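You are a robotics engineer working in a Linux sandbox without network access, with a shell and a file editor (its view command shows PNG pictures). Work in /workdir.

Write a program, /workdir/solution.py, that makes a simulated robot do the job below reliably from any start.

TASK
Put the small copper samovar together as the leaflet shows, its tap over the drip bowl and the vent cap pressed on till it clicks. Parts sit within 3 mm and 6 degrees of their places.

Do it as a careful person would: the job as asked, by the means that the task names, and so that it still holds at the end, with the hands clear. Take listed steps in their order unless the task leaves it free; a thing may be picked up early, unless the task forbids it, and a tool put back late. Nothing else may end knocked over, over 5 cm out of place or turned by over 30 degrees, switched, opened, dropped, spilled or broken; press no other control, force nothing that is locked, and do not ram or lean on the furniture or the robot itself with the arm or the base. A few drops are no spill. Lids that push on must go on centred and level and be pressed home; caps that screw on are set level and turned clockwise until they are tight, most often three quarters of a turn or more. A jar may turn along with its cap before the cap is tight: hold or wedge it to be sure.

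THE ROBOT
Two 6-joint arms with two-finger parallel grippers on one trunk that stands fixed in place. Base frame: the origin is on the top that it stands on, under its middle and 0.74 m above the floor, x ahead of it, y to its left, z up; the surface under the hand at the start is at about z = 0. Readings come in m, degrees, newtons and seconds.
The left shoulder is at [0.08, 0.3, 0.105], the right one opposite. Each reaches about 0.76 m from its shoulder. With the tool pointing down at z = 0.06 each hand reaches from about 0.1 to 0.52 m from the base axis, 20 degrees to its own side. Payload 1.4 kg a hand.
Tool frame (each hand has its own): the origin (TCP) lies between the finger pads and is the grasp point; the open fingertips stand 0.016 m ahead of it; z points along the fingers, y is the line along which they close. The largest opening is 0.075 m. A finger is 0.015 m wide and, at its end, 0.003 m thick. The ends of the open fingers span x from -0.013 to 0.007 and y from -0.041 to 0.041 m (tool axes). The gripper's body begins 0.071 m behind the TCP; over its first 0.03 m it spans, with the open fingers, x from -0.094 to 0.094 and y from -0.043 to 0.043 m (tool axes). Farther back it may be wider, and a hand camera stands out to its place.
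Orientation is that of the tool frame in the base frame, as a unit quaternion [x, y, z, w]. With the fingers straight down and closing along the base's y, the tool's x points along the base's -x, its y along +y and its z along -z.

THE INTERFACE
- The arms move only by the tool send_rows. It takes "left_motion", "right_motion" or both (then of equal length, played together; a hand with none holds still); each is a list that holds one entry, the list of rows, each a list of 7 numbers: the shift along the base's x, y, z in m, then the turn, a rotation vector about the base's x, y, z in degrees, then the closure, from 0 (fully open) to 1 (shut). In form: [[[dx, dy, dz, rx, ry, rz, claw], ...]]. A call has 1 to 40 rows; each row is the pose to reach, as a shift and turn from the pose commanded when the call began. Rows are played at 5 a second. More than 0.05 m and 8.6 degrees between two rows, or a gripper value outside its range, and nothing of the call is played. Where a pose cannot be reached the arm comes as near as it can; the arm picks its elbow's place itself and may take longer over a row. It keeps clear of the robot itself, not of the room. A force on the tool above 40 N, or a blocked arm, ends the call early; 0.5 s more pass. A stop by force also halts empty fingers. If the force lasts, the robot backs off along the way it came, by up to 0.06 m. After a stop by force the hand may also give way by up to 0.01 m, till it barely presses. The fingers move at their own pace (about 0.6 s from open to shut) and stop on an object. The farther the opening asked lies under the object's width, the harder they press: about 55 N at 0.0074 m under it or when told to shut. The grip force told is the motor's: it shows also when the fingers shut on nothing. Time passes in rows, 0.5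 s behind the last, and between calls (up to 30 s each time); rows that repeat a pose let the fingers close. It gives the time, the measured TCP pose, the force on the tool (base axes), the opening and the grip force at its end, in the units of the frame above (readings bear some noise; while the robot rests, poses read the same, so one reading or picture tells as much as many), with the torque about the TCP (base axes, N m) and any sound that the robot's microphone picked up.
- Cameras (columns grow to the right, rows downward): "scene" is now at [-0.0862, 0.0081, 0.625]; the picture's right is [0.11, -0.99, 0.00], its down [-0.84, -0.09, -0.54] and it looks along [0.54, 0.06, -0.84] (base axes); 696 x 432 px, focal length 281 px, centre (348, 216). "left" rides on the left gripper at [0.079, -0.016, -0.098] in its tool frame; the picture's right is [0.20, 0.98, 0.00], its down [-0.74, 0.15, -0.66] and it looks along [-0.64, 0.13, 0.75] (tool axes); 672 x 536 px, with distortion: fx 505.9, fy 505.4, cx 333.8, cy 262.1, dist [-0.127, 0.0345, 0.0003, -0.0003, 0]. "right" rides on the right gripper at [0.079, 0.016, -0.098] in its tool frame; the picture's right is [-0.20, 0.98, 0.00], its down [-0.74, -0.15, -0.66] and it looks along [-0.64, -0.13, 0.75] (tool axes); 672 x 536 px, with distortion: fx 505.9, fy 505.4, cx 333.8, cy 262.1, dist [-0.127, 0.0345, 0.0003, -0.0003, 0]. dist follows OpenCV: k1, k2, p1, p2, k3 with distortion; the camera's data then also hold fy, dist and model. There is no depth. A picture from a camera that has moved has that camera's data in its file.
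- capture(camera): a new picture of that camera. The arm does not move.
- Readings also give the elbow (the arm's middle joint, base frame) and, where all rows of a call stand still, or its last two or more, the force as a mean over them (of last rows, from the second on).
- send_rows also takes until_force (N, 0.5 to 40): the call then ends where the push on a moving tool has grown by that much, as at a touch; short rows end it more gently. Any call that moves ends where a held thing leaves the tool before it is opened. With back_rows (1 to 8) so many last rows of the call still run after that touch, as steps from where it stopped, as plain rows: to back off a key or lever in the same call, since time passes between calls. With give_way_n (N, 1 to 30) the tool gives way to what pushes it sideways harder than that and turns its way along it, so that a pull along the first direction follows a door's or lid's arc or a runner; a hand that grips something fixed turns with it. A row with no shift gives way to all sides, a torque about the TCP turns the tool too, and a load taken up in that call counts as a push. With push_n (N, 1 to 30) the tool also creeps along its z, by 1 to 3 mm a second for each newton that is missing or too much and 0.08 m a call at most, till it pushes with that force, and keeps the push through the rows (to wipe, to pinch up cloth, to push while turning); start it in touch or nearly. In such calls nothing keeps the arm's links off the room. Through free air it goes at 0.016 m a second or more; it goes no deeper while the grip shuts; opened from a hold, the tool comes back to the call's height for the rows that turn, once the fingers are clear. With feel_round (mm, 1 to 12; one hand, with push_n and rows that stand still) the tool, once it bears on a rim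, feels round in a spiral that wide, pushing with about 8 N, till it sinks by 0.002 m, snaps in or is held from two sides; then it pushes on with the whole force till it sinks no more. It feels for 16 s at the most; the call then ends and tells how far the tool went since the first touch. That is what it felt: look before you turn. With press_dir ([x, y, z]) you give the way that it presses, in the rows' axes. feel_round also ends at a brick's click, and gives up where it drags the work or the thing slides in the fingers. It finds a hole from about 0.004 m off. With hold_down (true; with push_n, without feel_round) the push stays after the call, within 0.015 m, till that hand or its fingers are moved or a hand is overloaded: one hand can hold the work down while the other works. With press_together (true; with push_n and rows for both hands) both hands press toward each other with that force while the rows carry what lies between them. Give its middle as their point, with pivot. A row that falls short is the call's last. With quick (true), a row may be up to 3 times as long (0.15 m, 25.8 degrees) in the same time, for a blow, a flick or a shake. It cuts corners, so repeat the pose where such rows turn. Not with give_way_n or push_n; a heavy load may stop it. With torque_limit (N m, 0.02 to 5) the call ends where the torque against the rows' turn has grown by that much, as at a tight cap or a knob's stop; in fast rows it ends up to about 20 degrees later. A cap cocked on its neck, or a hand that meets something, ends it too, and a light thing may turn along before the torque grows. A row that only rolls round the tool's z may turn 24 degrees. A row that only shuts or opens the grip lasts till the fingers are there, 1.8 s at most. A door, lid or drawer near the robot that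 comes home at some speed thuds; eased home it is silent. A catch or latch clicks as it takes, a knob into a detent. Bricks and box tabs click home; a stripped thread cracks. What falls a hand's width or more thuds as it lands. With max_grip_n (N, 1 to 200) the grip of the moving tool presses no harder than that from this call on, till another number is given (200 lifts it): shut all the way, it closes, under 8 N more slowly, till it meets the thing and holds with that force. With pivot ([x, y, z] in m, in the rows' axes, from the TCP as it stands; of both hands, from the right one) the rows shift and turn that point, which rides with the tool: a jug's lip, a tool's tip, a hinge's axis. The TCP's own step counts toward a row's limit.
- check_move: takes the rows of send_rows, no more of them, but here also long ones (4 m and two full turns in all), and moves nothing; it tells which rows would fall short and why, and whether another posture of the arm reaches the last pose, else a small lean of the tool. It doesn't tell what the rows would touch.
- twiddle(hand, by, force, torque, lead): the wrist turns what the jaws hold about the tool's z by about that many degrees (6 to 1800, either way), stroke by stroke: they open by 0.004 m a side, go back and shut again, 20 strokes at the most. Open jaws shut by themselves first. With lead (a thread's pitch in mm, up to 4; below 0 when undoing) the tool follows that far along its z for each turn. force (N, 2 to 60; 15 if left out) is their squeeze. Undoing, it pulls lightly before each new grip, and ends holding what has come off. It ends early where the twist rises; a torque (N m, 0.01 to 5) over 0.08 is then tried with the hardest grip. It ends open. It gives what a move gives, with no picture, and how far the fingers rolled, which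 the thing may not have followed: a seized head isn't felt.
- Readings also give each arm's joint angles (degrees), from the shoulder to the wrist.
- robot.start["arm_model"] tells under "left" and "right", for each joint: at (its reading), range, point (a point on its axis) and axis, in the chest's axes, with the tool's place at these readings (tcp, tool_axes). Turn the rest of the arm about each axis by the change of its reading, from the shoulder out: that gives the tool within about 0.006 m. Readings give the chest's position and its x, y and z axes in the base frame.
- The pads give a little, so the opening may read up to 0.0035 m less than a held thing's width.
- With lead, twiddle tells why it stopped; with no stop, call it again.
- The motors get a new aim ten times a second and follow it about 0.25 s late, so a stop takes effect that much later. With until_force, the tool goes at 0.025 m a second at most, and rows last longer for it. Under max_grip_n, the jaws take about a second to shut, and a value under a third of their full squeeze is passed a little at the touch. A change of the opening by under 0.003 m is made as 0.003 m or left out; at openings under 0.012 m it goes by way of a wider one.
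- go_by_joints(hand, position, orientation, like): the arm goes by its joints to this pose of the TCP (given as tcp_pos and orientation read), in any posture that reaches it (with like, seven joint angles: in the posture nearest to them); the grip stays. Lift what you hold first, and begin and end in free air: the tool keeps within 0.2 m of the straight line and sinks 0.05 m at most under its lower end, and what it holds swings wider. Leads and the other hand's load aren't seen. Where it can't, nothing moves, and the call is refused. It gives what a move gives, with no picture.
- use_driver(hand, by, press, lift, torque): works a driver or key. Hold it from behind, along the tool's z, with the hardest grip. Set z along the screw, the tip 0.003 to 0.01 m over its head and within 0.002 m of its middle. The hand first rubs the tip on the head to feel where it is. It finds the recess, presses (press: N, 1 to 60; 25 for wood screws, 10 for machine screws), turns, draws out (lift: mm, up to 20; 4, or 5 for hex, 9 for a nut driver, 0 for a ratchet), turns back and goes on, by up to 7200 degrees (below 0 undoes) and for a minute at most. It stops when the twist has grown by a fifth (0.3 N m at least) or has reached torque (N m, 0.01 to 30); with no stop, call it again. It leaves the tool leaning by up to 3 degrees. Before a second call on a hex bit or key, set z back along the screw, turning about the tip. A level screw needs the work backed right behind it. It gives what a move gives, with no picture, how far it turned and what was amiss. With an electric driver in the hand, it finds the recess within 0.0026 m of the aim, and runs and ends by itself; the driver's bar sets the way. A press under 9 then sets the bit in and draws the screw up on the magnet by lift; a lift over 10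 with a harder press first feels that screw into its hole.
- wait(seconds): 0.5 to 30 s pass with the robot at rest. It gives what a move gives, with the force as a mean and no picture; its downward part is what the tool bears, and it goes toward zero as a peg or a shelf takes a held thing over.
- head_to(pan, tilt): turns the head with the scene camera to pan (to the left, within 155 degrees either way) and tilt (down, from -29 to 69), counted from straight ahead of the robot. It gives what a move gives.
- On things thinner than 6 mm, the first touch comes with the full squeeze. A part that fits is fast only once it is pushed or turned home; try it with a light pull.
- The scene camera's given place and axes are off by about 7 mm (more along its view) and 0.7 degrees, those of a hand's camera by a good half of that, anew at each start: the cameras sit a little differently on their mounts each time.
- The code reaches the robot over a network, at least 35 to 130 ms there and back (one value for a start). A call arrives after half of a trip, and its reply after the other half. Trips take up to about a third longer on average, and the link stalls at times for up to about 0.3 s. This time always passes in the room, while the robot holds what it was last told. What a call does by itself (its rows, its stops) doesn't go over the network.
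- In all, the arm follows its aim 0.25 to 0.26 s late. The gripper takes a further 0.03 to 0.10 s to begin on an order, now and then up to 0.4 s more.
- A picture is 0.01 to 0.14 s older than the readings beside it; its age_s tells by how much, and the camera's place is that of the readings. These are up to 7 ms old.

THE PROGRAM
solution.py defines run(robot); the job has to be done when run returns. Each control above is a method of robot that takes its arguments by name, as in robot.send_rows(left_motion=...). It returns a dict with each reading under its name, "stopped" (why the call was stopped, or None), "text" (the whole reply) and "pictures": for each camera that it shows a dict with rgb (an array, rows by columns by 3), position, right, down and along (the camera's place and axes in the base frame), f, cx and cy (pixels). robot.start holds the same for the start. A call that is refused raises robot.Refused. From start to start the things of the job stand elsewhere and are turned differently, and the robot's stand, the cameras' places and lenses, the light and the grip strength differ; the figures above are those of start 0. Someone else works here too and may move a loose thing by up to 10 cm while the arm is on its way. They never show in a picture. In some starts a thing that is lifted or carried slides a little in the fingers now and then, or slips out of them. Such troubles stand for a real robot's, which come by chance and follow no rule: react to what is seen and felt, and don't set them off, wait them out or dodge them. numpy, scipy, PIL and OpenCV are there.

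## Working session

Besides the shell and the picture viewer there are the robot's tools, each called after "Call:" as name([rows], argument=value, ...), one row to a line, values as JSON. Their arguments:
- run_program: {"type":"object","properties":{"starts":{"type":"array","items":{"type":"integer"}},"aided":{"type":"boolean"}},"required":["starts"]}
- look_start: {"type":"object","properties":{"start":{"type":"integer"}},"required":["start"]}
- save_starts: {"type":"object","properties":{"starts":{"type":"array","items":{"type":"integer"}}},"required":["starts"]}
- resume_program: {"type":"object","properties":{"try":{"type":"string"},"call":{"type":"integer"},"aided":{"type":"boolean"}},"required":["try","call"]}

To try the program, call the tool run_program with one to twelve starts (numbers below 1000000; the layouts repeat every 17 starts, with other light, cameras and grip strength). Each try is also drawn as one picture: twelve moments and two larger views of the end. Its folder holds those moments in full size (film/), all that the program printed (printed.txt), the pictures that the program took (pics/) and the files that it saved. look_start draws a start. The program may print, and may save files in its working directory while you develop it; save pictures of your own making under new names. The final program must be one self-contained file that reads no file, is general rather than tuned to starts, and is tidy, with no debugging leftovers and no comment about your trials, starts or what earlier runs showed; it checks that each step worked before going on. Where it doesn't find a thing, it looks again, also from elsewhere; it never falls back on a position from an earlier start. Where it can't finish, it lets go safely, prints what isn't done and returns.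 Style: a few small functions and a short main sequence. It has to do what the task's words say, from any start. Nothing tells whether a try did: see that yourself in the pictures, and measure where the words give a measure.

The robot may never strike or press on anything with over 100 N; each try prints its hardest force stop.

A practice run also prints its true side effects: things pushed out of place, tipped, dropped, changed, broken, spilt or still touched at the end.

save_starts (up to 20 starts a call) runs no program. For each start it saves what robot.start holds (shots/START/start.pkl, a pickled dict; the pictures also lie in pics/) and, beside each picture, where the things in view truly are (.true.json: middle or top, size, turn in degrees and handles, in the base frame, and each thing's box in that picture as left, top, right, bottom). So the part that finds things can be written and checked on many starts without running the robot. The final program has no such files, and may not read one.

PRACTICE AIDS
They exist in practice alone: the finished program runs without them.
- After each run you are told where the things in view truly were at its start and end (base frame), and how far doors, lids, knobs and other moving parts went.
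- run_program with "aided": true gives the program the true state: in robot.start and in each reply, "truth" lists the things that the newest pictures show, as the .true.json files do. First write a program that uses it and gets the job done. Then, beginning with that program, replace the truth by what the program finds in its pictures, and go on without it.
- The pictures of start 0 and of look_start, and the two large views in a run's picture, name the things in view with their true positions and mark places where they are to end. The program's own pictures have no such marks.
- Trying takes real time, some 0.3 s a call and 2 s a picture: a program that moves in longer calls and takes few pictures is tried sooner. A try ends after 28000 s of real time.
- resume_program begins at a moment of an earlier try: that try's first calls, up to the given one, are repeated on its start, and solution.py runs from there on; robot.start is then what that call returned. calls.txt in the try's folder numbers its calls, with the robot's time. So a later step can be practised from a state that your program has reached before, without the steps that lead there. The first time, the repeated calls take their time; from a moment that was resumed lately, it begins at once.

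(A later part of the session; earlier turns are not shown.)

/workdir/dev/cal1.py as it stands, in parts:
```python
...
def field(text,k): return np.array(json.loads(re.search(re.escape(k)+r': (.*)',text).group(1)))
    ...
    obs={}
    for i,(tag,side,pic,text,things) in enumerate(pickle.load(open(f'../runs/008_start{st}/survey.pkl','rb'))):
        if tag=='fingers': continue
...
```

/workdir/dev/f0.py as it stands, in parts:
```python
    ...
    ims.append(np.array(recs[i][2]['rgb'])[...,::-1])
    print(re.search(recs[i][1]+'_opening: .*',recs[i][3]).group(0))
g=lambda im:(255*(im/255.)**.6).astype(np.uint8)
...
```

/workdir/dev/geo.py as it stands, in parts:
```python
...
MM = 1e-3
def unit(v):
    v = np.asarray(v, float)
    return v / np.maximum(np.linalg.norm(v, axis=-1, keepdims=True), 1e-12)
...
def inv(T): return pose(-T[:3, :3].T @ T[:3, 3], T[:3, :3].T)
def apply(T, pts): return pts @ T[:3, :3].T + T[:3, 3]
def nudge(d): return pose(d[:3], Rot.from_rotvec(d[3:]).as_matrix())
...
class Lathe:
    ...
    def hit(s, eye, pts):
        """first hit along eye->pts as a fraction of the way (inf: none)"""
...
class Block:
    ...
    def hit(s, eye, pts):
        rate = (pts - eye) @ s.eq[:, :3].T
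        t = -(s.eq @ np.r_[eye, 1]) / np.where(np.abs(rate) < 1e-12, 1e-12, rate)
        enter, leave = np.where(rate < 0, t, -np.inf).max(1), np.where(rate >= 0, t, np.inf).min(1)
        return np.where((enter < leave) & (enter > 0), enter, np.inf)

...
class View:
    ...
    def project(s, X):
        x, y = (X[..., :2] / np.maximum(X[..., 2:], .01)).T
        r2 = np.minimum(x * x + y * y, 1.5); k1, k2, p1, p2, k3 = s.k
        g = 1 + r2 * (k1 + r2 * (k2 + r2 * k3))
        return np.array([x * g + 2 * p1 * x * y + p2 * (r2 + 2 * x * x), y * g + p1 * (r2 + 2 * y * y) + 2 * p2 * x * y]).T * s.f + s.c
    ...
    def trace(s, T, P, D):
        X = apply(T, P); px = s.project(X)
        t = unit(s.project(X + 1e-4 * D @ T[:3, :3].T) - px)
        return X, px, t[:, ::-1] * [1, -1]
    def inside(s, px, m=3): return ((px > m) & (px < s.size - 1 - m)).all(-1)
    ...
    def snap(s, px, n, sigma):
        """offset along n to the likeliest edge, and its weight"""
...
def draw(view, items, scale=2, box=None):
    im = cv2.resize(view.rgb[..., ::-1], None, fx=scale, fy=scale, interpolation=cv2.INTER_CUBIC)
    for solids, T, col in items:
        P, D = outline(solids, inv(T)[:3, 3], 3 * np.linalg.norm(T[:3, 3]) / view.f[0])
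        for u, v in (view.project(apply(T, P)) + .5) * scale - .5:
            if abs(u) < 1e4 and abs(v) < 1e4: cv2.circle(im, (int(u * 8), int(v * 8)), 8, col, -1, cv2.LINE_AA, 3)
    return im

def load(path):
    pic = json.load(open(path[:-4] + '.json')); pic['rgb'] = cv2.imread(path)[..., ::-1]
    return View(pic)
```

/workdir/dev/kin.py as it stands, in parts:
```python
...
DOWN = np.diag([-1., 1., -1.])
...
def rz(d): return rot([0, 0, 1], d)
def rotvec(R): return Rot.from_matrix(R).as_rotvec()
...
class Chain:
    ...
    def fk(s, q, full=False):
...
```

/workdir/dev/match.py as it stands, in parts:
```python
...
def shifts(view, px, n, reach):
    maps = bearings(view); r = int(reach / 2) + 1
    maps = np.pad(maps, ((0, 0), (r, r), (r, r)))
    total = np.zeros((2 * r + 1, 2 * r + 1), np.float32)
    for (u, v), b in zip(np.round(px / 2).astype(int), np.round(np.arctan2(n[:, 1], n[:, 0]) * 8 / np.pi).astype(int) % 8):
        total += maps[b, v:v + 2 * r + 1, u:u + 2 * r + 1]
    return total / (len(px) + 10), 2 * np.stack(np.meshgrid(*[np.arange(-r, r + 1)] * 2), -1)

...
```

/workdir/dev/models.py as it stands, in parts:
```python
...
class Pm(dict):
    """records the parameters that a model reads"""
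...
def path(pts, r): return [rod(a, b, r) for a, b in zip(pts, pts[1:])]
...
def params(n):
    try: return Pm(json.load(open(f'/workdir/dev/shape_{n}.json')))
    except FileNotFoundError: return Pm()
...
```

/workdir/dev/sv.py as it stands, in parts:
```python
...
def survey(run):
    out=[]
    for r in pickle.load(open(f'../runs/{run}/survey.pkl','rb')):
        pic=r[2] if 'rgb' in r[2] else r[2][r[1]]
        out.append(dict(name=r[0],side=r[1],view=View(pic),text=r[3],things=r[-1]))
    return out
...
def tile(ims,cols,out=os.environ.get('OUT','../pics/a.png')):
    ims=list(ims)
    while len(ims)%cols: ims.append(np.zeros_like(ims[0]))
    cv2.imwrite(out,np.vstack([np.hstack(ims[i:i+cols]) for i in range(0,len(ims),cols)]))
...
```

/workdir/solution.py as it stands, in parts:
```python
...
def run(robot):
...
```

```bash
cd /workdir/dev; cat > f2.py <<'E'
from cal1 import *
from sv import tile
from scipy.spatial import cKDTree
np.set_printoptions(linewidth=200,suppress=True,precision=2)
cal=pickle.load(open('cal.pkl','rb'))
def sec(z,xa,xb,y0,t,tb=None): return [(xa,y0,z),(xb,y0,z),(xa,y0+t,z),(xb,y0+(tb or t),z)]
def finger(p,g):
    tip=sec(p('zt',16),p('a0',0),p('b0',-6),p('y0',0),p('t0',2)); knee=sec(p('z1',-5),p('a1',5),p('b1',-17),p('y0',0),p('t1',6))
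    mid=sec(p('z2',-50),p('a2',8),p('b2',-55),p('y2',1.5),p('t2',20)); root=sec(-71,p('a3',8),p('b3',-75),p('y3',2),p('t3',22))
    return tip,knee,mid,root
def fingers(p,op):
    out=[]
    for g in (1,-1):
        tip,knee,mid,root=finger(p,g)
        f=lambda pts:[(x,g*(y+op*500),z) for x,y,z in pts]
        out+=[Block(f(tip+knee)),Block(f(knee+mid+root))]
    return out
def edges(p,op,eye):
    """silhouette candidates: the long edges"""
    P,D=[],[]
    for g in (1,-1):
        S=np.array(finger(p,g),float); S[...,1]=g*(S[...,1]+op*500); S*=MM
        for k,n in ((0,10),(1,24)):
            for c in range(4):
                t=(np.arange(n)+.5)/n
                P.append(S[k,c]+np.outer(t,S[k+1,c]-S[k,c])); D.append(np.tile(unit(S[k+1,c]-S[k,c]),(n,1)))
        for a,b in ((0,2),(0,1),(2,3)):
            t=np.array([.3,.7]); P.append(S[0,a]+np.outer(t,S[0,b]-S[0,a])); D.append(np.tile(unit(S[0,b]-S[0,a]),(2,1)))
    return np.vstack(P),np.vstack(D)
data=[]
for st in (11,6,14):
    for tag,side,pic,text,things in pickle.load(open(f'../runs/008_start{st}/survey.pkl','rb')):
        if tag=='fingers': data.append(((st,side),View(pic),float(field(text,side+'_opening'))))
keys=sorted({d[0] for d in data})
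M0={k:cal[k+('M',)]@nudge(cal[k][6:12]) for k in keys}
dm={k:np.zeros(6) for k in keys}
p=params('finger'); fingers(p,0); names=list(p)
sdm=np.array([.0008,.0008,.0015,.004,.004,.004])
def sil(v,sol,T,P,D):
    eye=inv(T)[:3,3]; side=unit(np.cross(P-eye,D))*.0004
    free=[~np.any([s.hit(eye,P+g*side)<np.inf for s in sol],0) for g in (1,-1)]
    px=v.project(apply(T,P))
    return (free[0]|free[1])&v.inside(px)&(px[:,1]<440)
for sigma in [float(x) for x in sys.argv[1].split(',') for _ in range(3)]:
    n=len(names); H=np.eye(n+6*len(keys))*.5; g=np.zeros(len(H))
    for i,k in enumerate(keys):
        sl=slice(n+6*i,n+6*i+6); H[sl,sl]=np.diag(1/sdm**2); g[sl]=-dm[k]/sdm**2
    sc=[]
    for k,v,op in data:
        T=inv(M0[k]@nudge(dm[k])); P,D=edges(p,op,None); keep=sil(v,fingers(p,op),T,P,D)
        X,px,nn=v.trace(T,P[keep],D[keep]); off,w=v.snap(px,nn,sigma); sc.append(w.mean()); w=w/sigma**2*.1
        J=np.zeros((len(px),len(H)))
        for j,nm in enumerate(names): J[:,j]=((v.project(apply(T,edges(Pm({**p,nm:p[nm]+.01}),op,None)[0][keep]))-px)*nn).sum(1)/.01
        for j in range(6): J[:,n+6*keys.index(k)+j]=((v.project(apply(inv(M0[k]@nudge(dm[k]+1e-5*np.eye(6)[j])),P[keep]))-px)*nn).sum(1)/1e-5
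        H+=(J.T*w)@J; g+=(J.T*w)@off
    d=np.linalg.solve(H,g)
    for j,nm in enumerate(names): p[nm]+=d[j]
    for i,k in enumerate(keys): dm[k]+=d[n+6*i:n+6*i+6]
    print(sigma,np.mean(sc).round(2),end='; ')
print(); print(' '.join('%s=%.1f'%(k,p[k]) for k in p))
for k in keys: print(k,dm[k][:3]*1000,np.degrees(dm[k][3:]),'total',(cal[k][6:9]+dm[k][:3])*1000)
json.dump(p,open('shape_finger.json','w'))
tile([draw(v,[(fingers(p,op),inv(M0[k]@nudge(dm[k])),(0,0,255))],1) for k,v,op in [data[i] for i in (14,11,13,19,4,29)]],3)
E
OMP_NUM_THREADS=1 python3 f2.py 12,8,5,3,2,1.5,1
```

```text
12.0 0.87; 12.0 0.93; 12.0 0.93; 8.0 0.9; 8.0 0.9; 8.0 0.9; 5.0 0.87; 5.0 0.89; 5.0 0.91; 3.0 0.85; 3.0 0.86; 3.0 0.87; 2.0 0.79; 2.0 0.8; 2.0 0.8; 1.5 0.72; 1.5 0.73; 1.5 0.73; 1.0 0.64; 1.0 0.67; 1.0 0.68; 
zt=12.7 a0=5.9 b0=-6.0 y0=0.1 t0=2.7 z1=-14.3 a1=6.0 b1=-26.9 t1=7.4 z2=-49.0 a2=7.0 b2=-57.4 y2=5.7 t2=15.5 a3=8.0 b3=-75.0 y3=2.0 t3=22.0
(6, 'left') [ 0.09 -0.15 -0.54] [ 0.03  0.   -0.15] total [0.87 1.12 1.5 ]
(6, 'right') [0.18 0.13 0.38] [0.01 0.05 0.04] total [ 0.83  4.56 -6.68]
(11, 'left') [-0.07 -0.04 -0.63] [ 0.04 -0.06 -0.06] total [ 1.52 -0.03 -5.26]
(11, 'right') [ 0.87  0.11 -0.45] [-0.05  0.06 -0.03] total [2.59 5.56 4.32]
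(14, 'left') [-0.    0.41  0.64] [-0.02 -0.06  0.07] total [ 1.9  -1.22  4.5 ]
(14, 'right') [-0.19 -0.76 -0.7 ] [ 0.05 -0.1   0.23] total [-7.13  1.73 -0.07]
```

View /workdir/pics/a.png

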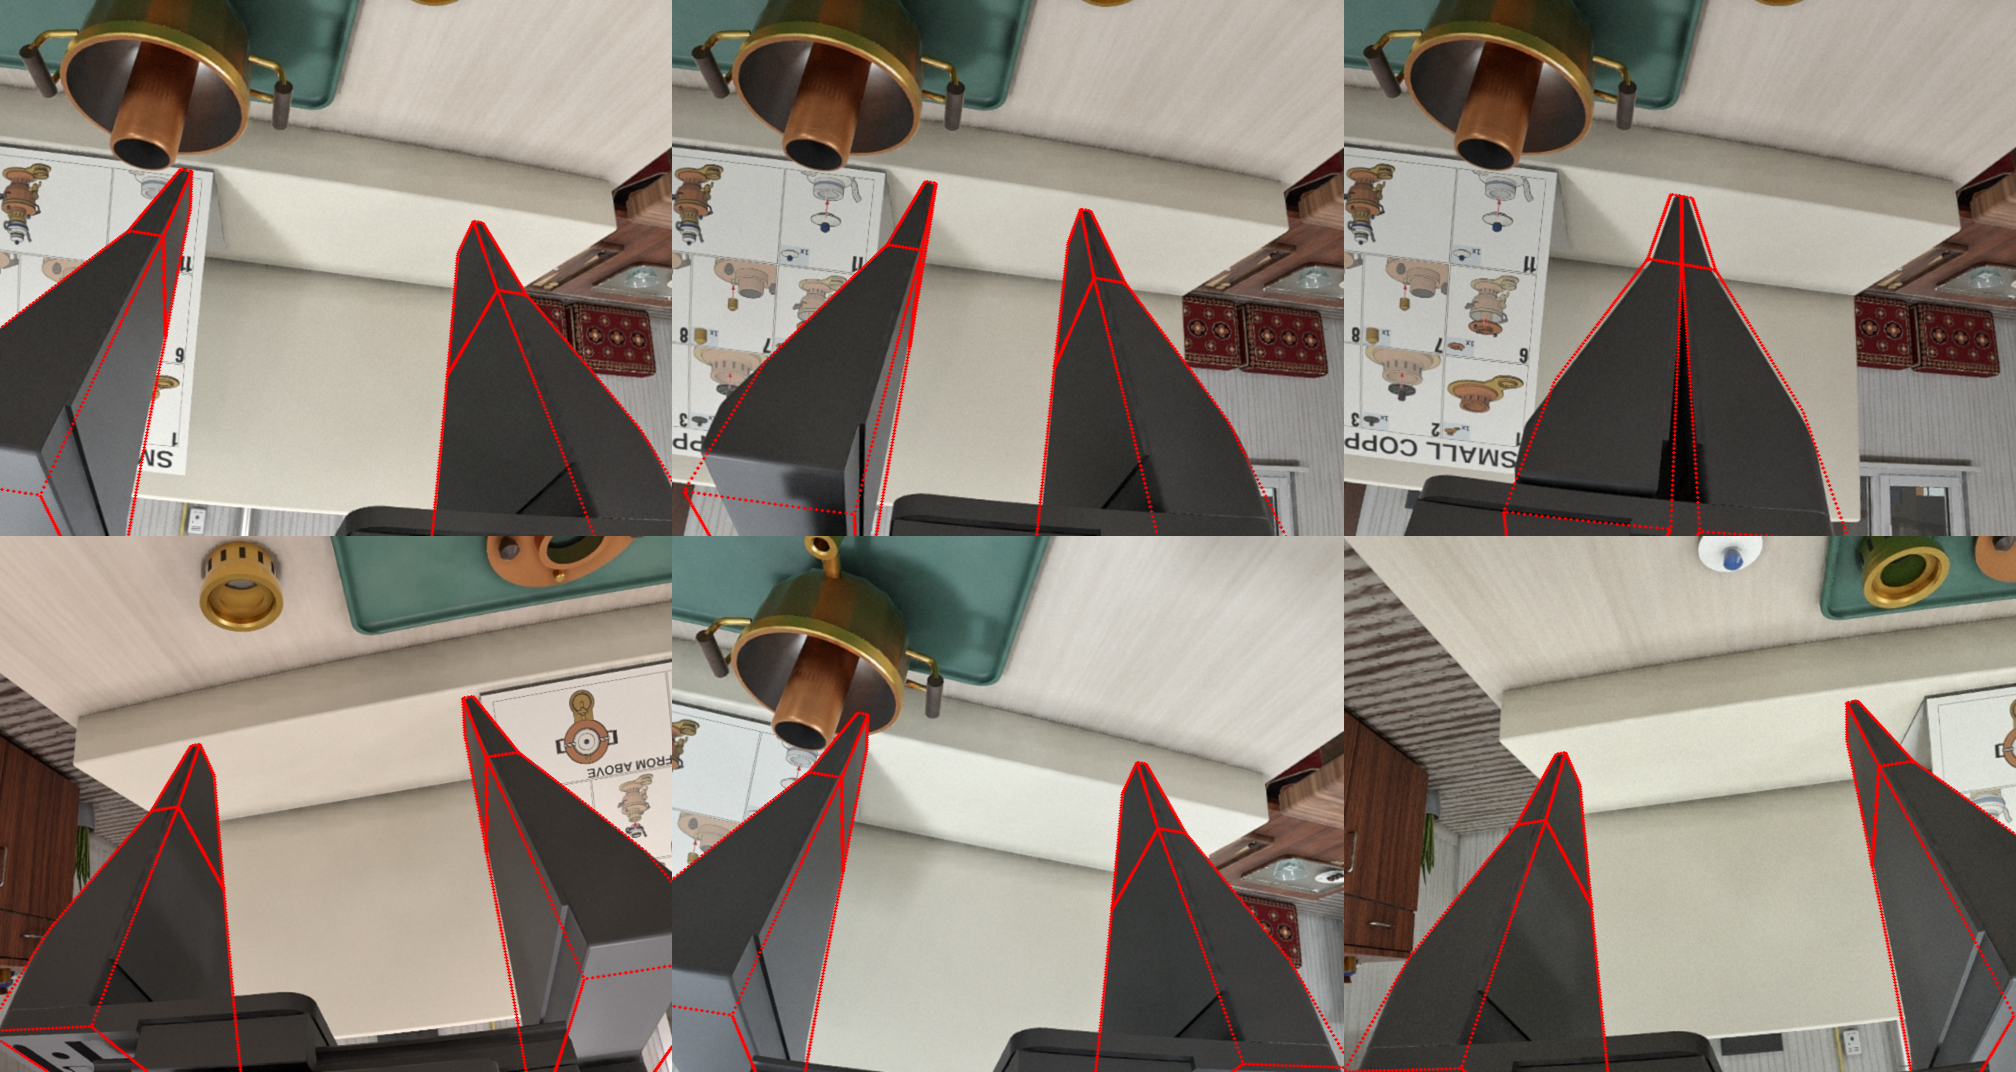

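```bash
cd /workdir/dev; sed -n '/^def run/,$p' ../runs/006_start11/solution.py; python3 - <<'E'
from kin import *
np.set_printoptions(linewidth=200,suppress=True,precision=4)
for s in (0,3,7,12,16):
    st=pickle.load(open(f'../shots/{s}/start.pkl','rb'))
    for side in ('left','right'):
        ch=Chain(st,side); q=np.array([0,0,90,90,90,0.]); p,R,P,A=ch.fk(q,True)
        print(s,side,P[:,[0,2]].ravel(),p,np.degrees(rotvec(R@DOWN.T)).round(2))
log=pickle.load(open('../runs/006_start11/log.pkl','rb')); print(len(log),log[0])
E
```

```text
def run(robot):
    a = Arm(robot, 'right')
    a.swing([.30, -.3, .25], orient(0, 30))
    p0 = np.array([.36, .01, .2]); R = orient(44, 25)
    a.swing(p0, R, hold=3)
    log = []
    def note(tag):
        p, Rm = a.read()
        qm = a.chain.ik(p, Rm, a.q)[0]
        log.append((tag, a.p.copy(), a.R.copy(), a.last['text']))
        print(tag, 'cmd', ((a.p - p0)*1000).round(1), 'meas', ((p - p0)*1000).round(1), 'dq', (qm - a.q).round(2), a.last['right_contact_force'], a.last['clock'])
    note('start')
    for k in range(3):
        a.last = robot.wait(seconds=1); note('wait')
    side = np.array([-np.sin(.77), np.cos(.77), 0]); fwd = np.array([np.cos(.77), np.sin(.77), 0]); up = np.array([0, 0, 1.])
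    for name, d in (('side', side), ('fwd', fwd), ('up', up)):
        for k in (1,2,3,4,5,6,7,8,7,6,5,4,3,2,1,0,-1,-2, 0):
            a.line(p0 + d * k * .001, hold=1); note(name)
    for k in range(4):
        a.line(p0 + up * .03, hold=1); note('high')
        a.line(p0, hold=1); note('low')
    pickle.dump(log, open('log.pkl', 'wb'))
0 left [0.06   0.0643 0.08   0.1052 0.08   0.3693 0.3249 0.4293 0.3645 0.3553 0.325  0.32  ] [0.281  0.3    0.1889] [ 0. -0.  0.]
0 right [0.06   0.0643 0.08   0.1052 0.08   0.3692 0.3249 0.4292 0.3645 0.3552 0.3249 0.3199] [ 0.281  -0.3     0.1889] [ 0.   -0.01  0.01]
3 left [0.06   0.0642 0.08   0.1051 0.08   0.3692 0.325  0.4291 0.3645 0.3551 0.325  0.3198] [0.281  0.3    0.1888] [-0.    0.   -0.01]
3 right [0.06   0.0642 0.08   0.1051 0.08   0.3692 0.3249 0.4291 0.3644 0.3551 0.3249 0.3198] [ 0.281  -0.3     0.1889] [ 0. -0.  0.]
7 left [0.06   0.0641 0.08   0.105  0.08   0.369  0.325  0.429  0.3644 0.355  0.325  0.3197] [0.281  0.3    0.1887] [ 0.    0.01 -0.  ]
7 right [0.06   0.0641 0.08   0.105  0.08   0.369  0.325  0.429  0.3645 0.355  0.325  0.3197] [ 0.281  -0.3     0.1887] [ 0. -0.  0.]
12 left [0.06   0.0641 0.08   0.105  0.0799 0.369  0.325  0.429  0.3645 0.355  0.325  0.3197] [0.281  0.3001 0.1888] [ 0.   -0.   -0.01]
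12 right [0.06   0.0641 0.08   0.105  0.08   0.3691 0.325  0.429  0.3645 0.355  0.325  0.3197] [ 0.2809 -0.2999  0.1887] [0.   0.01 0.  ]
16 left [0.0601 0.064  0.0801 0.1049 0.08   0.3689 0.325  0.4289 0.3646 0.3549 0.3251 0.3196] [0.2811 0.3001 0.1886] [ 0.    0.01 -0.01]
16 right [0.0601 0.064  0.0801 0.1049 0.0801 0.369  0.3251 0.4289 0.3646 0.355  0.3251 0.3196] [ 0.2811 -0.2999  0.1887] [-0.  0. -0.]
69 ('start', array([0.36, 0.01, 0.2 ]), array([[-0.6519, -0.6947,  0.304 ],
       [-0.6296,  0.7193,  0.2936],
       [-0.4226,  0.    , -0.9063]]), "clock: 5.2\nleft_tcp_pos: [0.4, 0.2962, 0.1105]\nleft_orientation: [-0.005, 1.0, -0.005, 0.005]\nleft_contact_force: [0.8, 0.3, -1.0]\nleft_mean force: [0.01, -0.42, -0.33]\nleft_torque: [-0.02, 0.0, -0.01]\nleft_opening: 0.075\nleft_gripper_force: 0.1\nleft_joint angles: [0.2, 24.5, 0.0, 77.9, 77.0, 89.4, 0.8]\nleft_elbow: [0.1889, 0.2991, 0.3451]\nright_tcp_pos: [0.3573, 0.0078, 0.2001]\nright_orientation: [-0.369, 0.905, 0.081, 0.197]\nright_contact_force: [-4.5, -4.7, -4.9]\nright_mean force: [-4.94, -4.57, -4.33]\nright_torque: [-0.1, 0.04, 0.06]\nright_opening: 0.075\nright_gripper_force: 0.0\nright_joint angles: [46.1, 25.6, 0.0, 56.4, 73.5, 90.6, 1.6]\nright_elbow: [0.1529, -0.204, 0.3428]\nright joints allow a turn about the tool's z of: [120.0, -120.0]\nchest position: [0.0001, -0.0, 0.1049]\nchest axes: [[1.0, 0.0, 0.0], [0.0, 1.0, 0.0], [0.0, 0.0, 1.0]]\nhead pan, tilt: [-9.4, 53.0]")
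```

```bash
cd /workdir; cat runs/006_start11/printed.txt | cut -c1-170 | head -72
```

```text
start cmd [-0. -0. -0.] meas [-2.7 -2.2  0.1] dq [-0.   -0.47  0.56  0.31 -0.24 -0.31] [-4.5, -4.7, -4.9] 5.2
wait cmd [-0. -0. -0.] meas [-2.6 -2.1  0.1] dq [-0.   -0.42  0.5   0.33 -0.24 -0.31] [-4.9, -4.9, -3.7] 6.7
wait cmd [-0. -0. -0.] meas [-2.5 -2.1  0.2] dq [-0.01 -0.39  0.43  0.37 -0.24 -0.32] [-3.9, -4.0, -3.6] 8.2
wait cmd [-0. -0. -0.] meas [-2.6 -1.9  0.2] dq [ 0.02 -0.37  0.39  0.38 -0.23 -0.3 ] [-4.4, -4.0, -3.3] 9.8
side cmd [-0.7  0.7  0. ] meas [-3.  -0.7  0.2] dq [ 0.05 -0.34  0.39  0.26 -0.17 -0.27] [-5.1, -6.5, -4.7] 10.7
side cmd [-1.4  1.4  0. ] meas [-3.  -0.6  0.3] dq [-0.08 -0.32  0.33  0.29 -0.22 -0.39] [-3.8, -5.6, -4.4] 11.7
side cmd [-2.1  2.2  0. ] meas [-4.2  0.   0.7] dq [-0.08 -0.47  0.46  0.26 -0.33 -0.37] [-2.0, -3.1, -1.4] 12.7
side cmd [-2.8  2.9  0. ] meas [-4.2  0.9  0.6] dq [-0.14 -0.3   0.23  0.32 -0.35 -0.42] [-3.6, -4.1, -4.1] 13.6
side cmd [-3.5  3.6  0. ] meas [-5.2  1.3  0.3] dq [-0.14 -0.47  0.55  0.16 -0.35 -0.42] [1.5, 1.0, 2.1] 14.6
side cmd [-4.2  4.3  0. ] meas [-5.7  3.1  0.6] dq [-0.09 -0.25  0.18  0.25 -0.45 -0.4 ] [-5.0, -7.0, -4.8] 15.5
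side cmd [-4.9  5.   0. ] meas [-6.2  3.8  0.5] dq [-0.11 -0.23  0.17  0.24 -0.45 -0.42] [-1.2, -3.0, -1.0] 16.5
side cmd [-5.6  5.7  0. ] meas [-7.2  4.4  0.1] dq [-0.07 -0.13  0.07  0.41 -0.37 -0.35] [2.1, 0.8, 4.2] 17.4
side cmd [-4.9  5.   0. ] meas [-6.9  4.2  0.1] dq [ 0.02 -0.11  0.04  0.41 -0.31 -0.16] [-0.5, -0.6, 0.6] 18.4
side cmd [-4.2  4.3  0. ] meas [-6.4  3.9  0. ] dq [ 0.08 -0.07  0.01  0.41 -0.29 -0.11] [-1.1, -1.5, 0.6] 19.3
side cmd [-3.5  3.6  0. ] meas [-5.3  2.6 -0.2] dq [-0.   -0.27  0.39  0.14 -0.22  0.05] [1.6, 1.7, 3.4] 20.3
side cmd [-2.8  2.9  0. ] meas [-5.3  2.6 -0.3] dq [ 0.14 -0.27  0.41  0.12 -0.16  0.18] [0.6, 1.1, 2.6] 21.2
side cmd [-2.1  2.2  0. ] meas [-4.5  1.6 -0.1] dq [ 0.14 -0.23  0.3   0.23 -0.03  0.27] [1.7, 4.3, 3.9] 22.2
side cmd [-1.4  1.4  0. ] meas [-3.5  0.6 -0.7] dq [ 0.06 -0.16  0.31  0.25 -0.06  0.45] [2.8, 4.1, 3.1] 23.1
side cmd [-0.7  0.7  0. ] meas [-2.6 -0.1 -0.7] dq [ 0.08 -0.06  0.15  0.35  0.08  0.55] [-3.9, -4.4, -3.4] 24.1
side cmd [0. 0. 0.] meas [-1.4 -1.3 -0.5] dq [-0.02 -0.02  0.04  0.43  0.07  0.6 ] [-1.5, 1.1, -0.5] 25.1
side cmd [ 0.7 -0.7  0. ] meas [-1.4 -1.3 -0.5] dq [ 0.12 -0.01  0.02  0.44  0.13  0.73] [0.6, 0.8, -1.3] 26.0
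side cmd [ 1.4 -1.4  0. ] meas [-0.2 -2.1 -0.2] dq [ 0.08 -0.03  0.    0.38  0.16  0.69] [2.6, 3.8, 3.5] 27.0
side cmd [0. 0. 0.] meas [-0.9 -1.4 -0.4] dq [-0.06 -0.09  0.14  0.28  0.06  0.41] [2.2, 2.5, 3.9] 27.9
fwd cmd [0.7 0.7 0. ] meas [-0.1 -0.5  0.8] dq [-0.03 -0.37  0.37 -0.03  0.13  0.53] [-4.9, -6.2, -5.4] 28.9
fwd cmd [1.4 1.4 0. ] meas [0.1 0.3 0.2] dq [ 0.01 -0.38  0.5  -0.03  0.08  0.48] [-5.3, -5.8, -4.5] 29.8
fwd cmd [2.2 2.1 0. ] meas [1.9 1.6 1.4] dq [-0.   -0.17 -0.05  0.09  0.19  0.55] [-6.5, -6.3, -6.1] 30.8
fwd cmd [2.9 2.8 0. ] meas [3.1 2.4 1.3] dq [-0.07 -0.26  0.16 -0.17  0.11  0.5 ] [-6.2, -5.6, -4.9] 31.7
fwd cmd [3.6 3.5 0. ] meas [3.7 3.8 1.1] dq [ 0.04 -0.32  0.33 -0.4   0.17  0.44] [-5.9, -6.0, -4.9] 32.7
fwd cmd [4.3 4.2 0. ] meas [4.9 4.3 1.1] dq [-0.06 -0.49  0.63 -0.68  0.09  0.47] [-6.1, -5.8, -4.2] 33.6
fwd cmd [5.  4.9 0. ] meas [6.1 5.4 1.3] dq [-0.06 -0.27  0.24 -0.52  0.09  0.46] [-6.6, -6.3, -5.4] 34.6
fwd cmd [5.7 5.6 0. ] meas [6.1 6.8 2.2] dq [ 0.05 -0.38  0.24 -0.57  0.05  0.43] [-6.8, -6.0, -5.6] 35.5
fwd cmd [5.  4.9 0. ] meas [6.  6.3 1.8] dq [-0.01 -0.09 -0.15 -0.36  0.01  0.53] [1.2, 2.1, 2.5] 36.5
fwd cmd [4.3 4.2 0. ] meas [ 4.7  4.4 -2. ] dq [-0.04 -0.02  0.5  -0.41  0.09  0.54] [0.7, 1.9, -2.0] 37.5
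fwd cmd [3.6 3.5 0. ] meas [ 4.2  4.3 -1.6] dq [-0.    0.23  0.03 -0.17  0.08  0.47] [6.7, 5.7, 4.5] 38.4
fwd cmd [2.9 2.8 0. ] meas [ 3.1  3.1 -1.1] dq [ 0.01  0.3  -0.25  0.18  0.14  0.47] [5.3, 7.3, 4.4] 39.4
fwd cmd [2.2 2.1 0. ] meas [ 2.4  2.5 -0.9] dq [ 0.02  0.35 -0.37  0.25  0.14  0.48] [6.2, 5.3, 4.4] 40.3
fwd cmd [1.4 1.4 0. ] meas [ 0.5  0.9 -1.8] dq [0.01 0.11 0.16 0.19 0.06 0.53] [5.7, 7.3, 5.3] 41.3
fwd cmd [0.7 0.7 0. ] meas [-0.4 -0.2 -1.8] dq [0.02 0.18 0.01 0.41 0.12 0.52] [6.4, 6.6, 4.4] 42.5
fwd cmd [0. 0. 0.] meas [-0.7 -1.5 -2.3] dq [-0.11  0.22  0.05  0.44  0.02  0.42] [5.2, 6.0, 5.1] 43.4
fwd cmd [-0.7 -0.7  0. ] meas [-1.8 -1.8 -2.3] dq [-0.03  0.22  0.05  0.44  0.05  0.49] [5.3, 6.2, 4.5] 44.4
fwd cmd [-1.4 -1.4  0. ] meas [-1.8 -2.2 -2.4] dq [-0.07  0.42 -0.22  0.51  0.03  0.45] [5.5, 6.5, 5.0] 45.3
fwd cmd [0. 0. 0.] meas [-0.5 -0.9  0.5] dq [-0.06 -0.13  0.05  0.16  0.06  0.42] [-1.4, 0.1, 0.9] 46.3
up cmd [0. 0. 1.] meas [-0.9 -0.6  0.6] dq [ 0.03 -0.39  0.69 -0.31  0.14  0.49] [-0.7, -1.7, 0.0] 47.2
up cmd [0. 0. 2.] meas [ 0.  -0.7  1.1] dq [-0.05 -0.44  0.92 -0.6   0.17  0.5 ] [-3.9, -3.8, -4.7] 48.2
up cmd [0. 0. 3.] meas [0.7 0.3 3.2] dq [-0.05 -0.51  0.87 -0.89  0.07  0.37] [-3.8, -3.9, -3.4] 49.2
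up cmd [0. 0. 4.] meas [1.2 0.7 4.5] dq [-0.08 -0.53  0.86 -1.04 -0.01  0.31] [-6.9, -6.1, -6.2] 50.1
up cmd [0. 0. 5.] meas [1.2 1.4 6. ] dq [-0.01 -0.31  0.41 -0.81  0.02  0.37] [-5.5, -6.3, -5.3] 51.1
up cmd [0. 0. 6.] meas [1.2 1.  6.1] dq [-0.01 -0.47  0.87 -1.07  0.15  0.46] [-3.1, -3.4, -4.0] 52.0
up cmd [0. 0. 7.] meas [1.4 0.7 8.4] dq [-0.1  -0.37  0.41 -0.75 -0.01  0.29] [-6.0, -5.2, -5.3] 53.0
up cmd [0. 0. 8.] meas [1.1 0.8 8.9] dq [-0.02 -0.43  0.62 -0.86  0.15  0.45] [-5.8, -6.8, -6.0] 54.0
up cmd [0. 0. 7.] meas [1.1 0.9 8.8] dq [-0.01 -0.28  0.17 -0.56  0.15  0.46] [-5.2, -6.0, -5.6] 54.9
up cmd [0. 0. 6.] meas [0.5 0.6 6.9] dq [ 0.01 -0.05 -0.06 -0.17  0.11  0.42] [1.1, 1.6, 2.6] 55.9
up cmd [0. 0. 5.] meas [-0.3 -0.7  4.3] dq [-0.03  0.01  0.1   0.13  0.12  0.43] [3.2, 2.1, 3.8] 56.8
up cmd [0. 0. 4.] meas [-0.8 -1.3  3. ] dq [-0.08  0.02  0.1   0.31  0.01  0.4 ] [3.3, 3.2, 4.1] 57.8
up cmd [0. 0. 3.] meas [-1.  -1.1  2.5] dq [ 0.    0.18 -0.28  0.6   0.16  0.5 ] [3.8, 3.9, 3.3] 58.7
up cmd [0. 0. 2.] meas [-1.2 -1.3  0. ] dq [-0.04  0.19  0.02  0.5   0.05  0.49] [6.1, 6.1, 4.0] 59.7
up cmd [0. 0. 1.] meas [-1.5 -1.5 -1.3] dq [-0.02  0.06  0.28  0.37  0.03  0.4 ] [5.8, 5.7, 5.0] 60.6
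up cmd [0. 0. 0.] meas [-1.5 -0.9 -2.3] dq [0.06 0.02 0.37 0.2  0.1  0.42] [5.7, 4.7, 4.3] 61.6
up cmd [ 0.  0. -1.] meas [-1.6 -1.3 -2.4] dq [0.03 0.02 0.15 0.41 0.09 0.39] [5.5, 5.9, 4.5] 62.5
up cmd [ 0.  0. -2.] meas [-2.  -1.5 -3.7] dq [0.03 0.03 0.18 0.5  0.05 0.44] [2.5, 1.5, 0.5] 63.5
up cmd [0. 0. 0.] meas [-0.4 -0.7 -1.2] dq [-0.04  0.08  0.09  0.16  0.07  0.43] [-1.8, -2.9, -4.1] 64.5
high cmd [ 0.  0. 30.] meas [ 2.5  2.1 31.7] dq [-0.08 -0.13  0.05 -0.88 -0.02  0.31] [-6.5, -6.7, -7.1] 65.4
low cmd [0. 0. 0.] meas [-2.  -1.9 -2. ] dq [-0.    0.26 -0.15  0.87  0.03  0.31] [5.6, 6.6, 5.0] 66.4
high cmd [ 0.  0. 30.] meas [ 2.   2.1 32. ] dq [-0.01 -0.45  0.52 -1.16  0.05  0.32] [-5.3, -6.0, -6.3] 67.3
low cmd [0. 0. 0.] meas [-2.8 -1.9 -2.3] dq [0.08 0.05 0.24 0.68 0.08 0.48] [5.8, 5.3, 4.4] 68.3
high cmd [ 0.  0. 30.] meas [ 2.4  2.1 31.9] dq [-0.05 -0.33  0.36 -1.1   0.07  0.43] [-7.0, -6.7, -6.3] 69.2
low cmd [0. 0. 0.] meas [-1.6 -2.8 -2.1] dq [-0.14  0.13  0.08  0.76 -0.01  0.29] [6.1, 6.2, 5.0] 70.2
high cmd [ 0.  0. 30.] meas [ 2.2  2.  31.5] dq [-0.06 -0.32  0.41 -1.07  0.02  0.43] [-6.7, -6.6, -6.5] 71.1
low cmd [0. 0. 0.] meas [-2.  -1.9 -3.6] dq [-0.01  0.06  0.54  0.36  0.05  0.41] [6.1, 6.8, 5.0] 72.1
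```

```bash
mkdir -p /workdir/src; cd /workdir/src; df -h /workdir | tail -1
cat > 1_geometry.py <<'E'
"""Puts the small copper samovar together, in the order of its leaflet.

Every part has a small solid model whose outline is fitted to the pictures. One Kalman filter holds where the parts
are and how far each arm and hand camera lies from its readings. A planner picks the hand, the grip and the way.
Lengths are in m (models in mm), angles in radians, and poses are 4 x 4 matrices in the base frame.
"""
import cv2
import numpy as np
from numpy.linalg import inv, norm
from scipy.linalg import block_diag
from scipy.sparse.csgraph import dijkstra
from scipy.spatial import ConvexHull, cKDTree
from scipy.spatial.transform import Rotation

MM, DEG = 1e-3, np.pi / 180
X, Y, Z = range(3)


class Trouble(Exception):
    """A step did not work out."""


# ---------------------------------------------------------------- poses

def unit(v):
    return v / np.maximum(norm(v, axis=-1, keepdims=True), 1e-12)


def pose(p=(0, 0, 0), R=np.eye(3)):
    T = np.zeros(np.broadcast_shapes(np.shape(p)[:-1], np.shape(R)[:-2]) + (4, 4))
    T[..., :3, :3], T[..., :3, 3], T[..., 3, 3] = R, p, 1
    return T


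def shift(x=0., y=0., z=0.):
    return pose(np.stack(np.broadcast_arrays(x, y, z), -1))


def turn(axis, angle):
    T = shift(np.zeros(np.shape(angle)))
    i, j = (axis + 1) % 3, (axis + 2) % 3
    T[..., i, i] = T[..., j, j] = np.cos(angle)
    T[..., j, i], T[..., i, j] = np.sin(angle), -np.sin(angle)
    return T


def apply(T, points):
    return points @ T[..., :3, :3].swapaxes(-1, -2) + T[..., None, :3, 3]


def nudge(step):
    """The pose for a shift and a rotation vector; twist undoes it."""
    return pose(step[..., :3], Rotation.from_rotvec(step[..., 3:]).as_matrix())


def twist(T):
    return np.concatenate([T[..., :3, 3], Rotation.from_matrix(T[..., :3, :3]).as_rotvec()], -1)


def adjoint(T):
    """Carries small twists out of the frame T."""
    R = T[:3, :3]
    return np.block([[R, np.cross(T[:3, 3], R.T).T], [0 * R, R]])


def spread(mm, degrees):
    """The covariance of a pose, from its standard deviations."""
    return np.diag(np.r_[np.ones(3) * mm * MM, np.ones(3) * degrees * DEG] ** 2)


def yaw_of(T):
    return np.arctan2(T[1, 0] - T[0, 1], T[0, 0] + T[1, 1])


def tilt_of(T):
    return np.arccos(np.clip(T[..., 2, 2], -1, 1))


def upright(T):
    return pose(T[:3, 3]) @ turn(Z, yaw_of(T))


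# ---------------------------------------------------------------- solids

def ring(radius, step):
    a = np.linspace(0, 2 * np.pi, max(8, int(2 * np.pi * radius / step)), endpoint=False)
    return np.c_[np.cos(a), np.sin(a), 0 * a]


def between(a, b, step):
    n = max(1, round(norm(b - a) / step))
    return a + np.outer((np.arange(n) + .5) / n, b - a)


class Lathe:
    """A turned solid. Its profile (r, z) runs counterclockwise; a third number says whether that ring shows."""

    def __init__(self, profile, at=(0, 0, 0), axis=(0, 0, 1)):
        self.rz = np.array([p[:2] for p in profile]) * MM
        z = unit(np.array(axis, float))
        x = unit(np.cross([0, 1, 0] if abs(z[1]) < .9 else [0, 0, 1], z))
        self.T = pose(np.array(at) * MM, np.c_[x, np.cross(z, x), z])
        self.back = inv(self.T)
        self.run = np.diff(self.rz, axis=0)
        self.normal = unit(self.run[:, ::-1] * [1, -1])
        bend = (self.normal[1:] * self.normal[:-1]).sum(1)
        self.shows = [p[2] if len(p) > 2 else b < .82 for p, b in zip(profile[1:], bend)]

    def cloud(self, step):
        rings = np.vstack([self.rz] + [between(a, b, step) for a, b in zip(self.rz, self.rz[1:])])
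        return apply(self.T, np.vstack([ring(r, step) * r + [0, 0, z] for r, z in rings]))

    def edges(self, eye, step):
        """Points and directions of the lines that face the eye."""
        e = apply(self.back, eye)[0]
        points, ways = [], []
        for i, (r, z) in enumerate(self.rz[1:-1]):
            u = ring(r, step)
            a, b = (nr * (u @ e - r) + nz * (e[2] - z) > 0 for nr, nz in self.normal[i:i + 2])
            u = u[a | b if self.shows[i] else a ^ b]
            points.append(u * r + [0, 0, z])
            ways.append(u[:, [1, 0, 2]] * [-1, 1, 0])
        for (r, z), (dr, dz), (nr, nz) in zip(self.rz, self.run, self.normal):
            cos = (nr * r + nz * (z - e[2])) / max(nr * norm(e[:2]), 1e-9)
            if nr > .05 and abs(cos) < .97 and np.hypot(dr, dz) > step / 2:
                for a in np.arctan2(e[1], e[0]) + np.arccos(cos) * np.array([1, -1]):
                    u = np.array([np.cos(a), np.sin(a), 0])
                    start, way = r * u + [0, 0, z], dr * u + [0, 0, dz]
                    points.append(between(start, start + way, step))
                    ways.append(unit(way) + 0 * points[-1])
        return apply(self.T, np.vstack(points)), np.vstack(ways) @ self.T[:3, :3].T

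    def hit(self, eye, points):
        """How far along each ray from the eye to a point the solid is first met (1 is at the point)."""
        e = apply(self.back, eye)[0]
        v = (apply(self.back, points) - e)[:, None]
        (nr, nz), (r0, z0) = self.normal.T, self.rz[:-1].T
        k0, k1 = nr * r0 - nz * (e[2] - z0), -nz * v[..., 2]
        a = nr ** 2 * (v[..., :2] ** 2).sum(-1) - k1 ** 2
        b = nr ** 2 * (v[..., :2] @ e[:2]) - k0 * k1
        root = np.sqrt(np.maximum(b * b - a * (nr ** 2 * (e[:2] @ e[:2]) - k0 ** 2), 0))
        t = np.array([-b + root, -b - root]) / np.where(abs(a) < 1e-14, 1e-14, a)
        met = e + t[..., None] * v
        dr, dz = np.hypot(met[..., 0], met[..., 1]) - r0, met[..., 2] - z0
        along = (dr * self.run[:, 0] + dz * self.run[:, 1]) / (self.run ** 2).sum(1)
        real = (t > 0) & (along >= 0) & (along <= 1) & (abs(nr * dr + nz * dz) < 1e-6)
        return np.where(real, t, np.inf).min((0, 2))


class Block:
    """The convex hull of some corners; one that isn't drawn only hides what lies behind it."""

    def __init__(self, corners, drawn=True):
        hull = ConvexHull(np.array(corners) * MM)
        self.corners, self.faces, self.planes = hull.points, hull.simplices, hull.equations
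        self.lines = [(np.delete(face, k), i, j) for i, face in enumerate(self.faces)
                      for k, j in enumerate(hull.neighbors[i])
                      if drawn and i < j and self.planes[i, :3] @ self.planes[j, :3] < .9995]

    def cloud(self, step):
        faces = self.corners[self.faces]
        return np.vstack([self.corners] + [between(a, p, step) for a, b, c in faces for p in between(b, c, step)])

    def edges(self, eye, step):
        front = self.planes @ np.r_[eye, 1] > 0
        points, ways = [np.zeros((0, 3))], [np.zeros((0, 3))]
        for (a, b), i, j in self.lines:
            if front[i] ^ front[j] or front[i] and self.planes[i, :3] @ self.planes[j, :3] < .5:
                points.append(between(self.corners[a], self.corners[b], step))
                ways.append(unit(self.corners[b] - self.corners[a]) + 0 * points[-1])
        return np.vstack(points), np.vstack(ways)

    def hit(self, eye, points):
        rate = (points - eye) @ self.planes[:, :3].T
        t = -(self.planes @ np.r_[eye, 1]) / np.where(abs(rate) < 1e-12, 1e-12, rate)
        enter, leave = np.where(rate < 0, t, -np.inf).max(1), np.where(rate >= 0, t, np.inf).min(1)
        return np.where((enter < leave) & (enter > 0), enter, np.inf)


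def box(xs, ys, zs, drawn=False):
    return Block([(x, y, z) for x in xs for y in ys for z in zs], drawn)


def tube(radius, *path):
    lengths = norm(np.diff(path, axis=0), axis=1)
    return [Lathe([(0, 0), (radius, 0, 0), (radius, n, 0), (0, n)], a, np.subtract(b, a))
            for a, b, n in zip(path, path[1:], lengths)]


def hidden(solids, eye, points):
    limit = 1 - .7 * MM / norm(points - eye, axis=1)
    return np.any([solid.hit(eye, points) < limit for solid in solids], 0)


def cloud(solids, step):
    """Points on the surface, about one in each cube of that size."""
    points = np.vstack([solid.cloud(step) for solid in solids])
    return points[np.unique(np.round(points / step), axis=0, return_index=True)[1]]


E
cat > 3_vision.py <<'E'
# ---------------------------------------------------------------- fitting models to pictures

class View:
    """A picture with its lens and its edges."""

    def __init__(self, picture):
        self.rgb = np.asarray(picture['rgb'], np.float32)
        self.size = np.array(self.rgb.shape[1::-1])
        self.f = np.array([picture['f'], picture.get('fy', picture['f'])])
        self.centre = np.array([picture['cx'], picture['cy']])
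        self.dist = np.array(picture.get('dist', np.zeros(5)), float)
        axes = np.c_[picture['right'], picture['down'], picture['along']]
        self.T = pose(picture['position'], Rotation.from_matrix(axes).as_matrix())
        smooth = cv2.GaussianBlur(16 * np.sqrt(self.rgb + 10), (0, 0), .8)
        self.gx, self.gy = cv2.Sobel(smooth, -1, 1, 0, scale=.125), cv2.Sobel(smooth, -1, 0, 1, scale=.125)
        self.bearings = np.array([self.evidence(a) for a in np.arange(8) * np.pi / 8])

    def evidence(self, angle):
        """A half-size map of the edges that face this way, less what clutter alone would give."""
        c, s = np.float32([np.cos(angle), np.sin(angle)])
        across, along = norm(c * self.gx + s * self.gy, axis=-1), norm(c * self.gy - s * self.gx, axis=-1)
        edges = cv2.pyrDown(cv2.dilate(self.sureness(across, along), np.ones((3, 3))))
        return edges - .6 * cv2.blur(edges, (15, 15))

    @staticmethod
    def sureness(across, along):
        clean = np.maximum(across - 2 * along, 0) ** 2
        return clean / (clean + 9)

    def project(self, points):
        x, y = (points[:, :2] / np.maximum(points[:, 2:], .01)).T
        k1, k2, p1, p2, k3 = self.dist
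        r2 = np.minimum(x * x + y * y, 1.5)
        g = 1 + r2 * (k1 + r2 * (k2 + r2 * k3)) + 2 * (p1 * y + p2 * x)
        return np.c_[x * g + p2 * r2, y * g + p1 * r2] * self.f + self.centre

    def shows(self, points):
        px = self.project(points)
        return ((px > 3) & (px < self.size - 4)).all(1) & (points[:, 2] > .02)

    def outline(self, solids, T, screens=(), gap=4):
        """The visible lines of solids at T (camera frame), as points and directions about gap pixels apart."""
        eye = inv(T)[:3, 3]
        points, ways = (np.vstack(x) for x in zip(*(s.edges(eye, gap * norm(eye) / self.f[0]) for s in solids)))
        keep = self.shows(apply(T, points))
        for others, at in [(solids, T), *screens]:
            back = inv(at)
            keep[keep] = ~hidden(others, back[:3, 3], apply(back @ T, points[keep]))
        return points[keep], ways[keep]

    def trace(self, T, points, ways):
        """The pixels of outline points, and the normals there."""
        px = self.project(apply(T, points))
        tangent = unit(self.project(apply(T, points + 1e-4 * ways)) - px)
        return px, tangent[:, ::-1] * [1, -1]

    def rates(self, T, points, normals):
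        """How many pixels the points move along their normals for a twist of the solid."""
        seen = apply(T, points)
        g = normals * self.f / seen[:, 2:]
        g = np.c_[g, -(g * seen[:, :2]).sum(1) / seen[:, 2]] @ T[:3, :3]
        return np.c_[g, np.cross(points, g)]

    def snap(self, px, normals, sigma):
        """The way along each normal to the likeliest edge, and a weight for it."""
        steps = np.arange(-int(2.5 * sigma + 2), int(2.5 * sigma + 2) + 1)
        at = np.float32(px[:, None] + steps[:, None] * normals[:, None])
        gx, gy = (cv2.remap(g, at[..., 0], at[..., 1], cv2.INTER_LINEAR) for g in (self.gx, self.gy))
        nx, ny = normals.T[..., None, None]
        across, along = norm(gx * nx + gy * ny, axis=-1), norm(gy * nx - gx * ny, axis=-1)
        a, b, c = across[:, :-2], across[:, 1:-1], across[:, 2:]
        way = steps[1:-1] + np.clip(.5 * (a - c) / np.minimum(a - 2 * b + c, -1e-6), -1, 1)
        weight = ((b >= a) & (b > c)) * self.sureness(b, along[:, 1:-1]) * np.exp(-.5 * (way / sigma) ** 2)
        best = np.arange(len(px)), weight.argmax(1)
        return way[best], weight[best]

    def slide(self, px, normals, reach):
        """How well an outline meets the edges for each shift within reach pixels, and those shifts."""
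        r = int(reach / 2) + 1
        maps = np.pad(self.bearings, ((0, 0), (r, r), (r, r)))
        facing = np.round(np.arctan2(normals[:, 1], normals[:, 0]) * 8 / np.pi).astype(int) % 8
        total = sum(maps[k, v:v + 2 * r + 1, u:u + 2 * r + 1] for (u, v), k in zip(np.int32(px / 2 + .5), facing))
        return total / (len(px) + 10), 2 * np.stack(np.meshgrid(*[np.arange(-r, r + 1)] * 2), -1)

    def refine(self, solids, T, guess, stiffness, screens):
        """Pulls the outline onto the edges. Gives the share that fits, the pose and what the edges tell of it."""
        for i, sigma in enumerate((3, 3, 2, 2, 1.3, 1.3, 1, 1)):
            if i % 3 == 0:
                points, ways = self.outline(solids, T, screens)
            if len(points) < 10:
                return 0., T, np.zeros((6, 6))
            px, normals = self.trace(T, points, ways)
            way, weight = self.snap(px, normals, sigma)
            J = self.rates(T, points, normals)
            pull = J.T * weight / sigma ** 2
            T = T @ nudge(np.linalg.solve(pull @ J + stiffness, pull @ way - stiffness @ twist(inv(guess) @ T)))
        return weight.sum() / (len(weight) + 5), T, pull @ J

    def hunches(self, solids, middle, guess, cov, screens):
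        """Rough poses at which the outline meets edges, each with a score."""
        seen = apply(guess, middle)[0]
        ray, far = unit(seen) @ guess[:3, :3], norm(seen)
        J = np.r_[self.rates(guess, np.array([middle, middle]), np.eye(2)), [np.r_[ray, np.cross(middle, ray)]]]
        S = J @ cov @ J.T
        gain, layers = cov @ J.T @ inv(S), int(50 * S[2, 2] ** .5 / far + .5)
        rarity = inv(S + np.diag([2, 2, (.02 * far) ** 2]))
        for depth in np.arange(-layers, layers + 1) * .04 * far:
            T = guess @ nudge(gain @ [0, 0, depth])
            points, ways = self.outline(solids, T, screens, 6)
            if len(points) >= 10:
                score, moves = self.slide(*self.trace(T, points, ways), 3.5 * max(S[0, 0], S[1, 1]) ** .5 + 2)
                moves = np.dstack([moves, np.full(score.shape, depth)])
                score = score - .004 * (moves @ rarity * moves).sum(-1)
                peaks = score >= cv2.dilate(score, np.ones((5, 5)))
                for k in np.argsort(-score[peaks])[:3]:
                    yield score[peaks][k], guess @ nudge(gain @ moves[peaks][k])

    def locate(self, solids, middle, guess, cov, screens=(), turns=np.eye(4)[None], tries=4):
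        """The best fit near the guess, or near the guess after one of the turns; with the turn that it took."""
        found = []
        for other in turns:
            back = adjoint(inv(other))
            start, doubt = guess @ other, back @ cov @ back.T
            found += [(score, T, start, inv(doubt), other)
                      for score, T in self.hunches(solids, middle, start, doubt, screens)]
        found = [(1, guess, guess, inv(cov), np.eye(4))] + sorted(found, key=lambda f: -f[0])[:tries]
        return max([(*self.refine(solids, *f[1:4], screens), f[4]) for f in found], key=lambda f: f[0])


E
```

```text
/dev/vda        252G  2.0G   80G   3% /
```

```bash
cd /workdir; grep -rh -i "reach\|meet\|stop" runs/*/printed.txt runs/*/calls.txt | cut -c1-420 | sort | uniq | head -8; head -12 runs/008_start6/calls.txt | cut -c1-200; ls runs/008_start6/pics | head -12; python3 - <<'E'
import pickle,numpy as np,sys
sys.path.insert(0,'dev')
from geo import *
np.set_printoptions(precision=3,suppress=True,linewidth=160)
for side,o in pickle.load(open('dev/obs_6.pkl','rb')).items():
    M=[inv(a['tool'])@a['cam'] for a in o]; E=np.array([twist(inv(M[0])@m) for m in M]); print(side,E[:,:3].std(0)*1000,np.degrees(E[:,3:].std(0)))
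E
```

```text
<class 'list'> dict_keys(['stopped', 'text', 'clock', 'left_tcp_pos', 'left_orientation', 'left_contact_force', 'left_torque', 'left_opening', 'left_gripper_force', 'left_joint angles', 'left_elbow', 'right_tcp_pos', 'right_orientation', 'right_contact_force', 'right_torque', 'right_opening', 'right_gripper_force', 'right_joint angles', 'right_elbow', 'chest position', 'chest axes', 'head pan, tilt', 'truth', 'pictur
NOTE None ["left hand out of reach, approached as far as the arm can: row 3 (row 3: the arm would meet the robot's body; short by 0.006 m and 1.0 degrees)"]
UNREACHABLE [ 0.59954633 -0.0392992   0.16670846] [27. 65.  2. 78. 97. 10.] 0.045465276627897934
UNREACHABLE [ 0.59954633 -0.1292992   0.16670846] [ 18.  70. -12.  87.  92.   2.] 0.010685301129403989
UNREACHABLE [ 0.65264633 -0.0392992   0.23960846] [ 25.  69. -15.  82.  95.   7.] 0.09601457940648017
UNREACHABLE [ 0.65264633 -0.1292992   0.23960846] [16. 40. 42. 55. 91.  1.] 0.07211847766948083
UNREACHABLE [ 0.70574633 -0.0392992   0.31250846] [23. 43. 35. 66. 95.  6.] 0.19769292030884622
UNREACHABLE [ 0.70574633 -0.1292992   0.31250846] [15. 41. 35. 68. 90. -0.] 0.1751682487607088
1 1.8 s send_rows
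2 3.6 s send_rows
3 5.5 s send_rows
4 5.6 s capture
5 7.4 s send_rows
6 7.5 s capture
7 9.3 s send_rows
8 9.4 s capture
9 11.3 s send_rows
10 11.4 s capture
11 13.6 s send_rows
12 13.7 s capture
000_left.json
000_left.png
000_right.json
000_right.png
000_scene.json
000_scene.png
005_left.json
005_left.png
007_left.json
007_left.png
009_left.json
009_left.png
left [0.509 0.258 0.237] [0.044 0.063 0.049]
right [0.505 0.242 0.289] [0.054 0.072 0.062]
```

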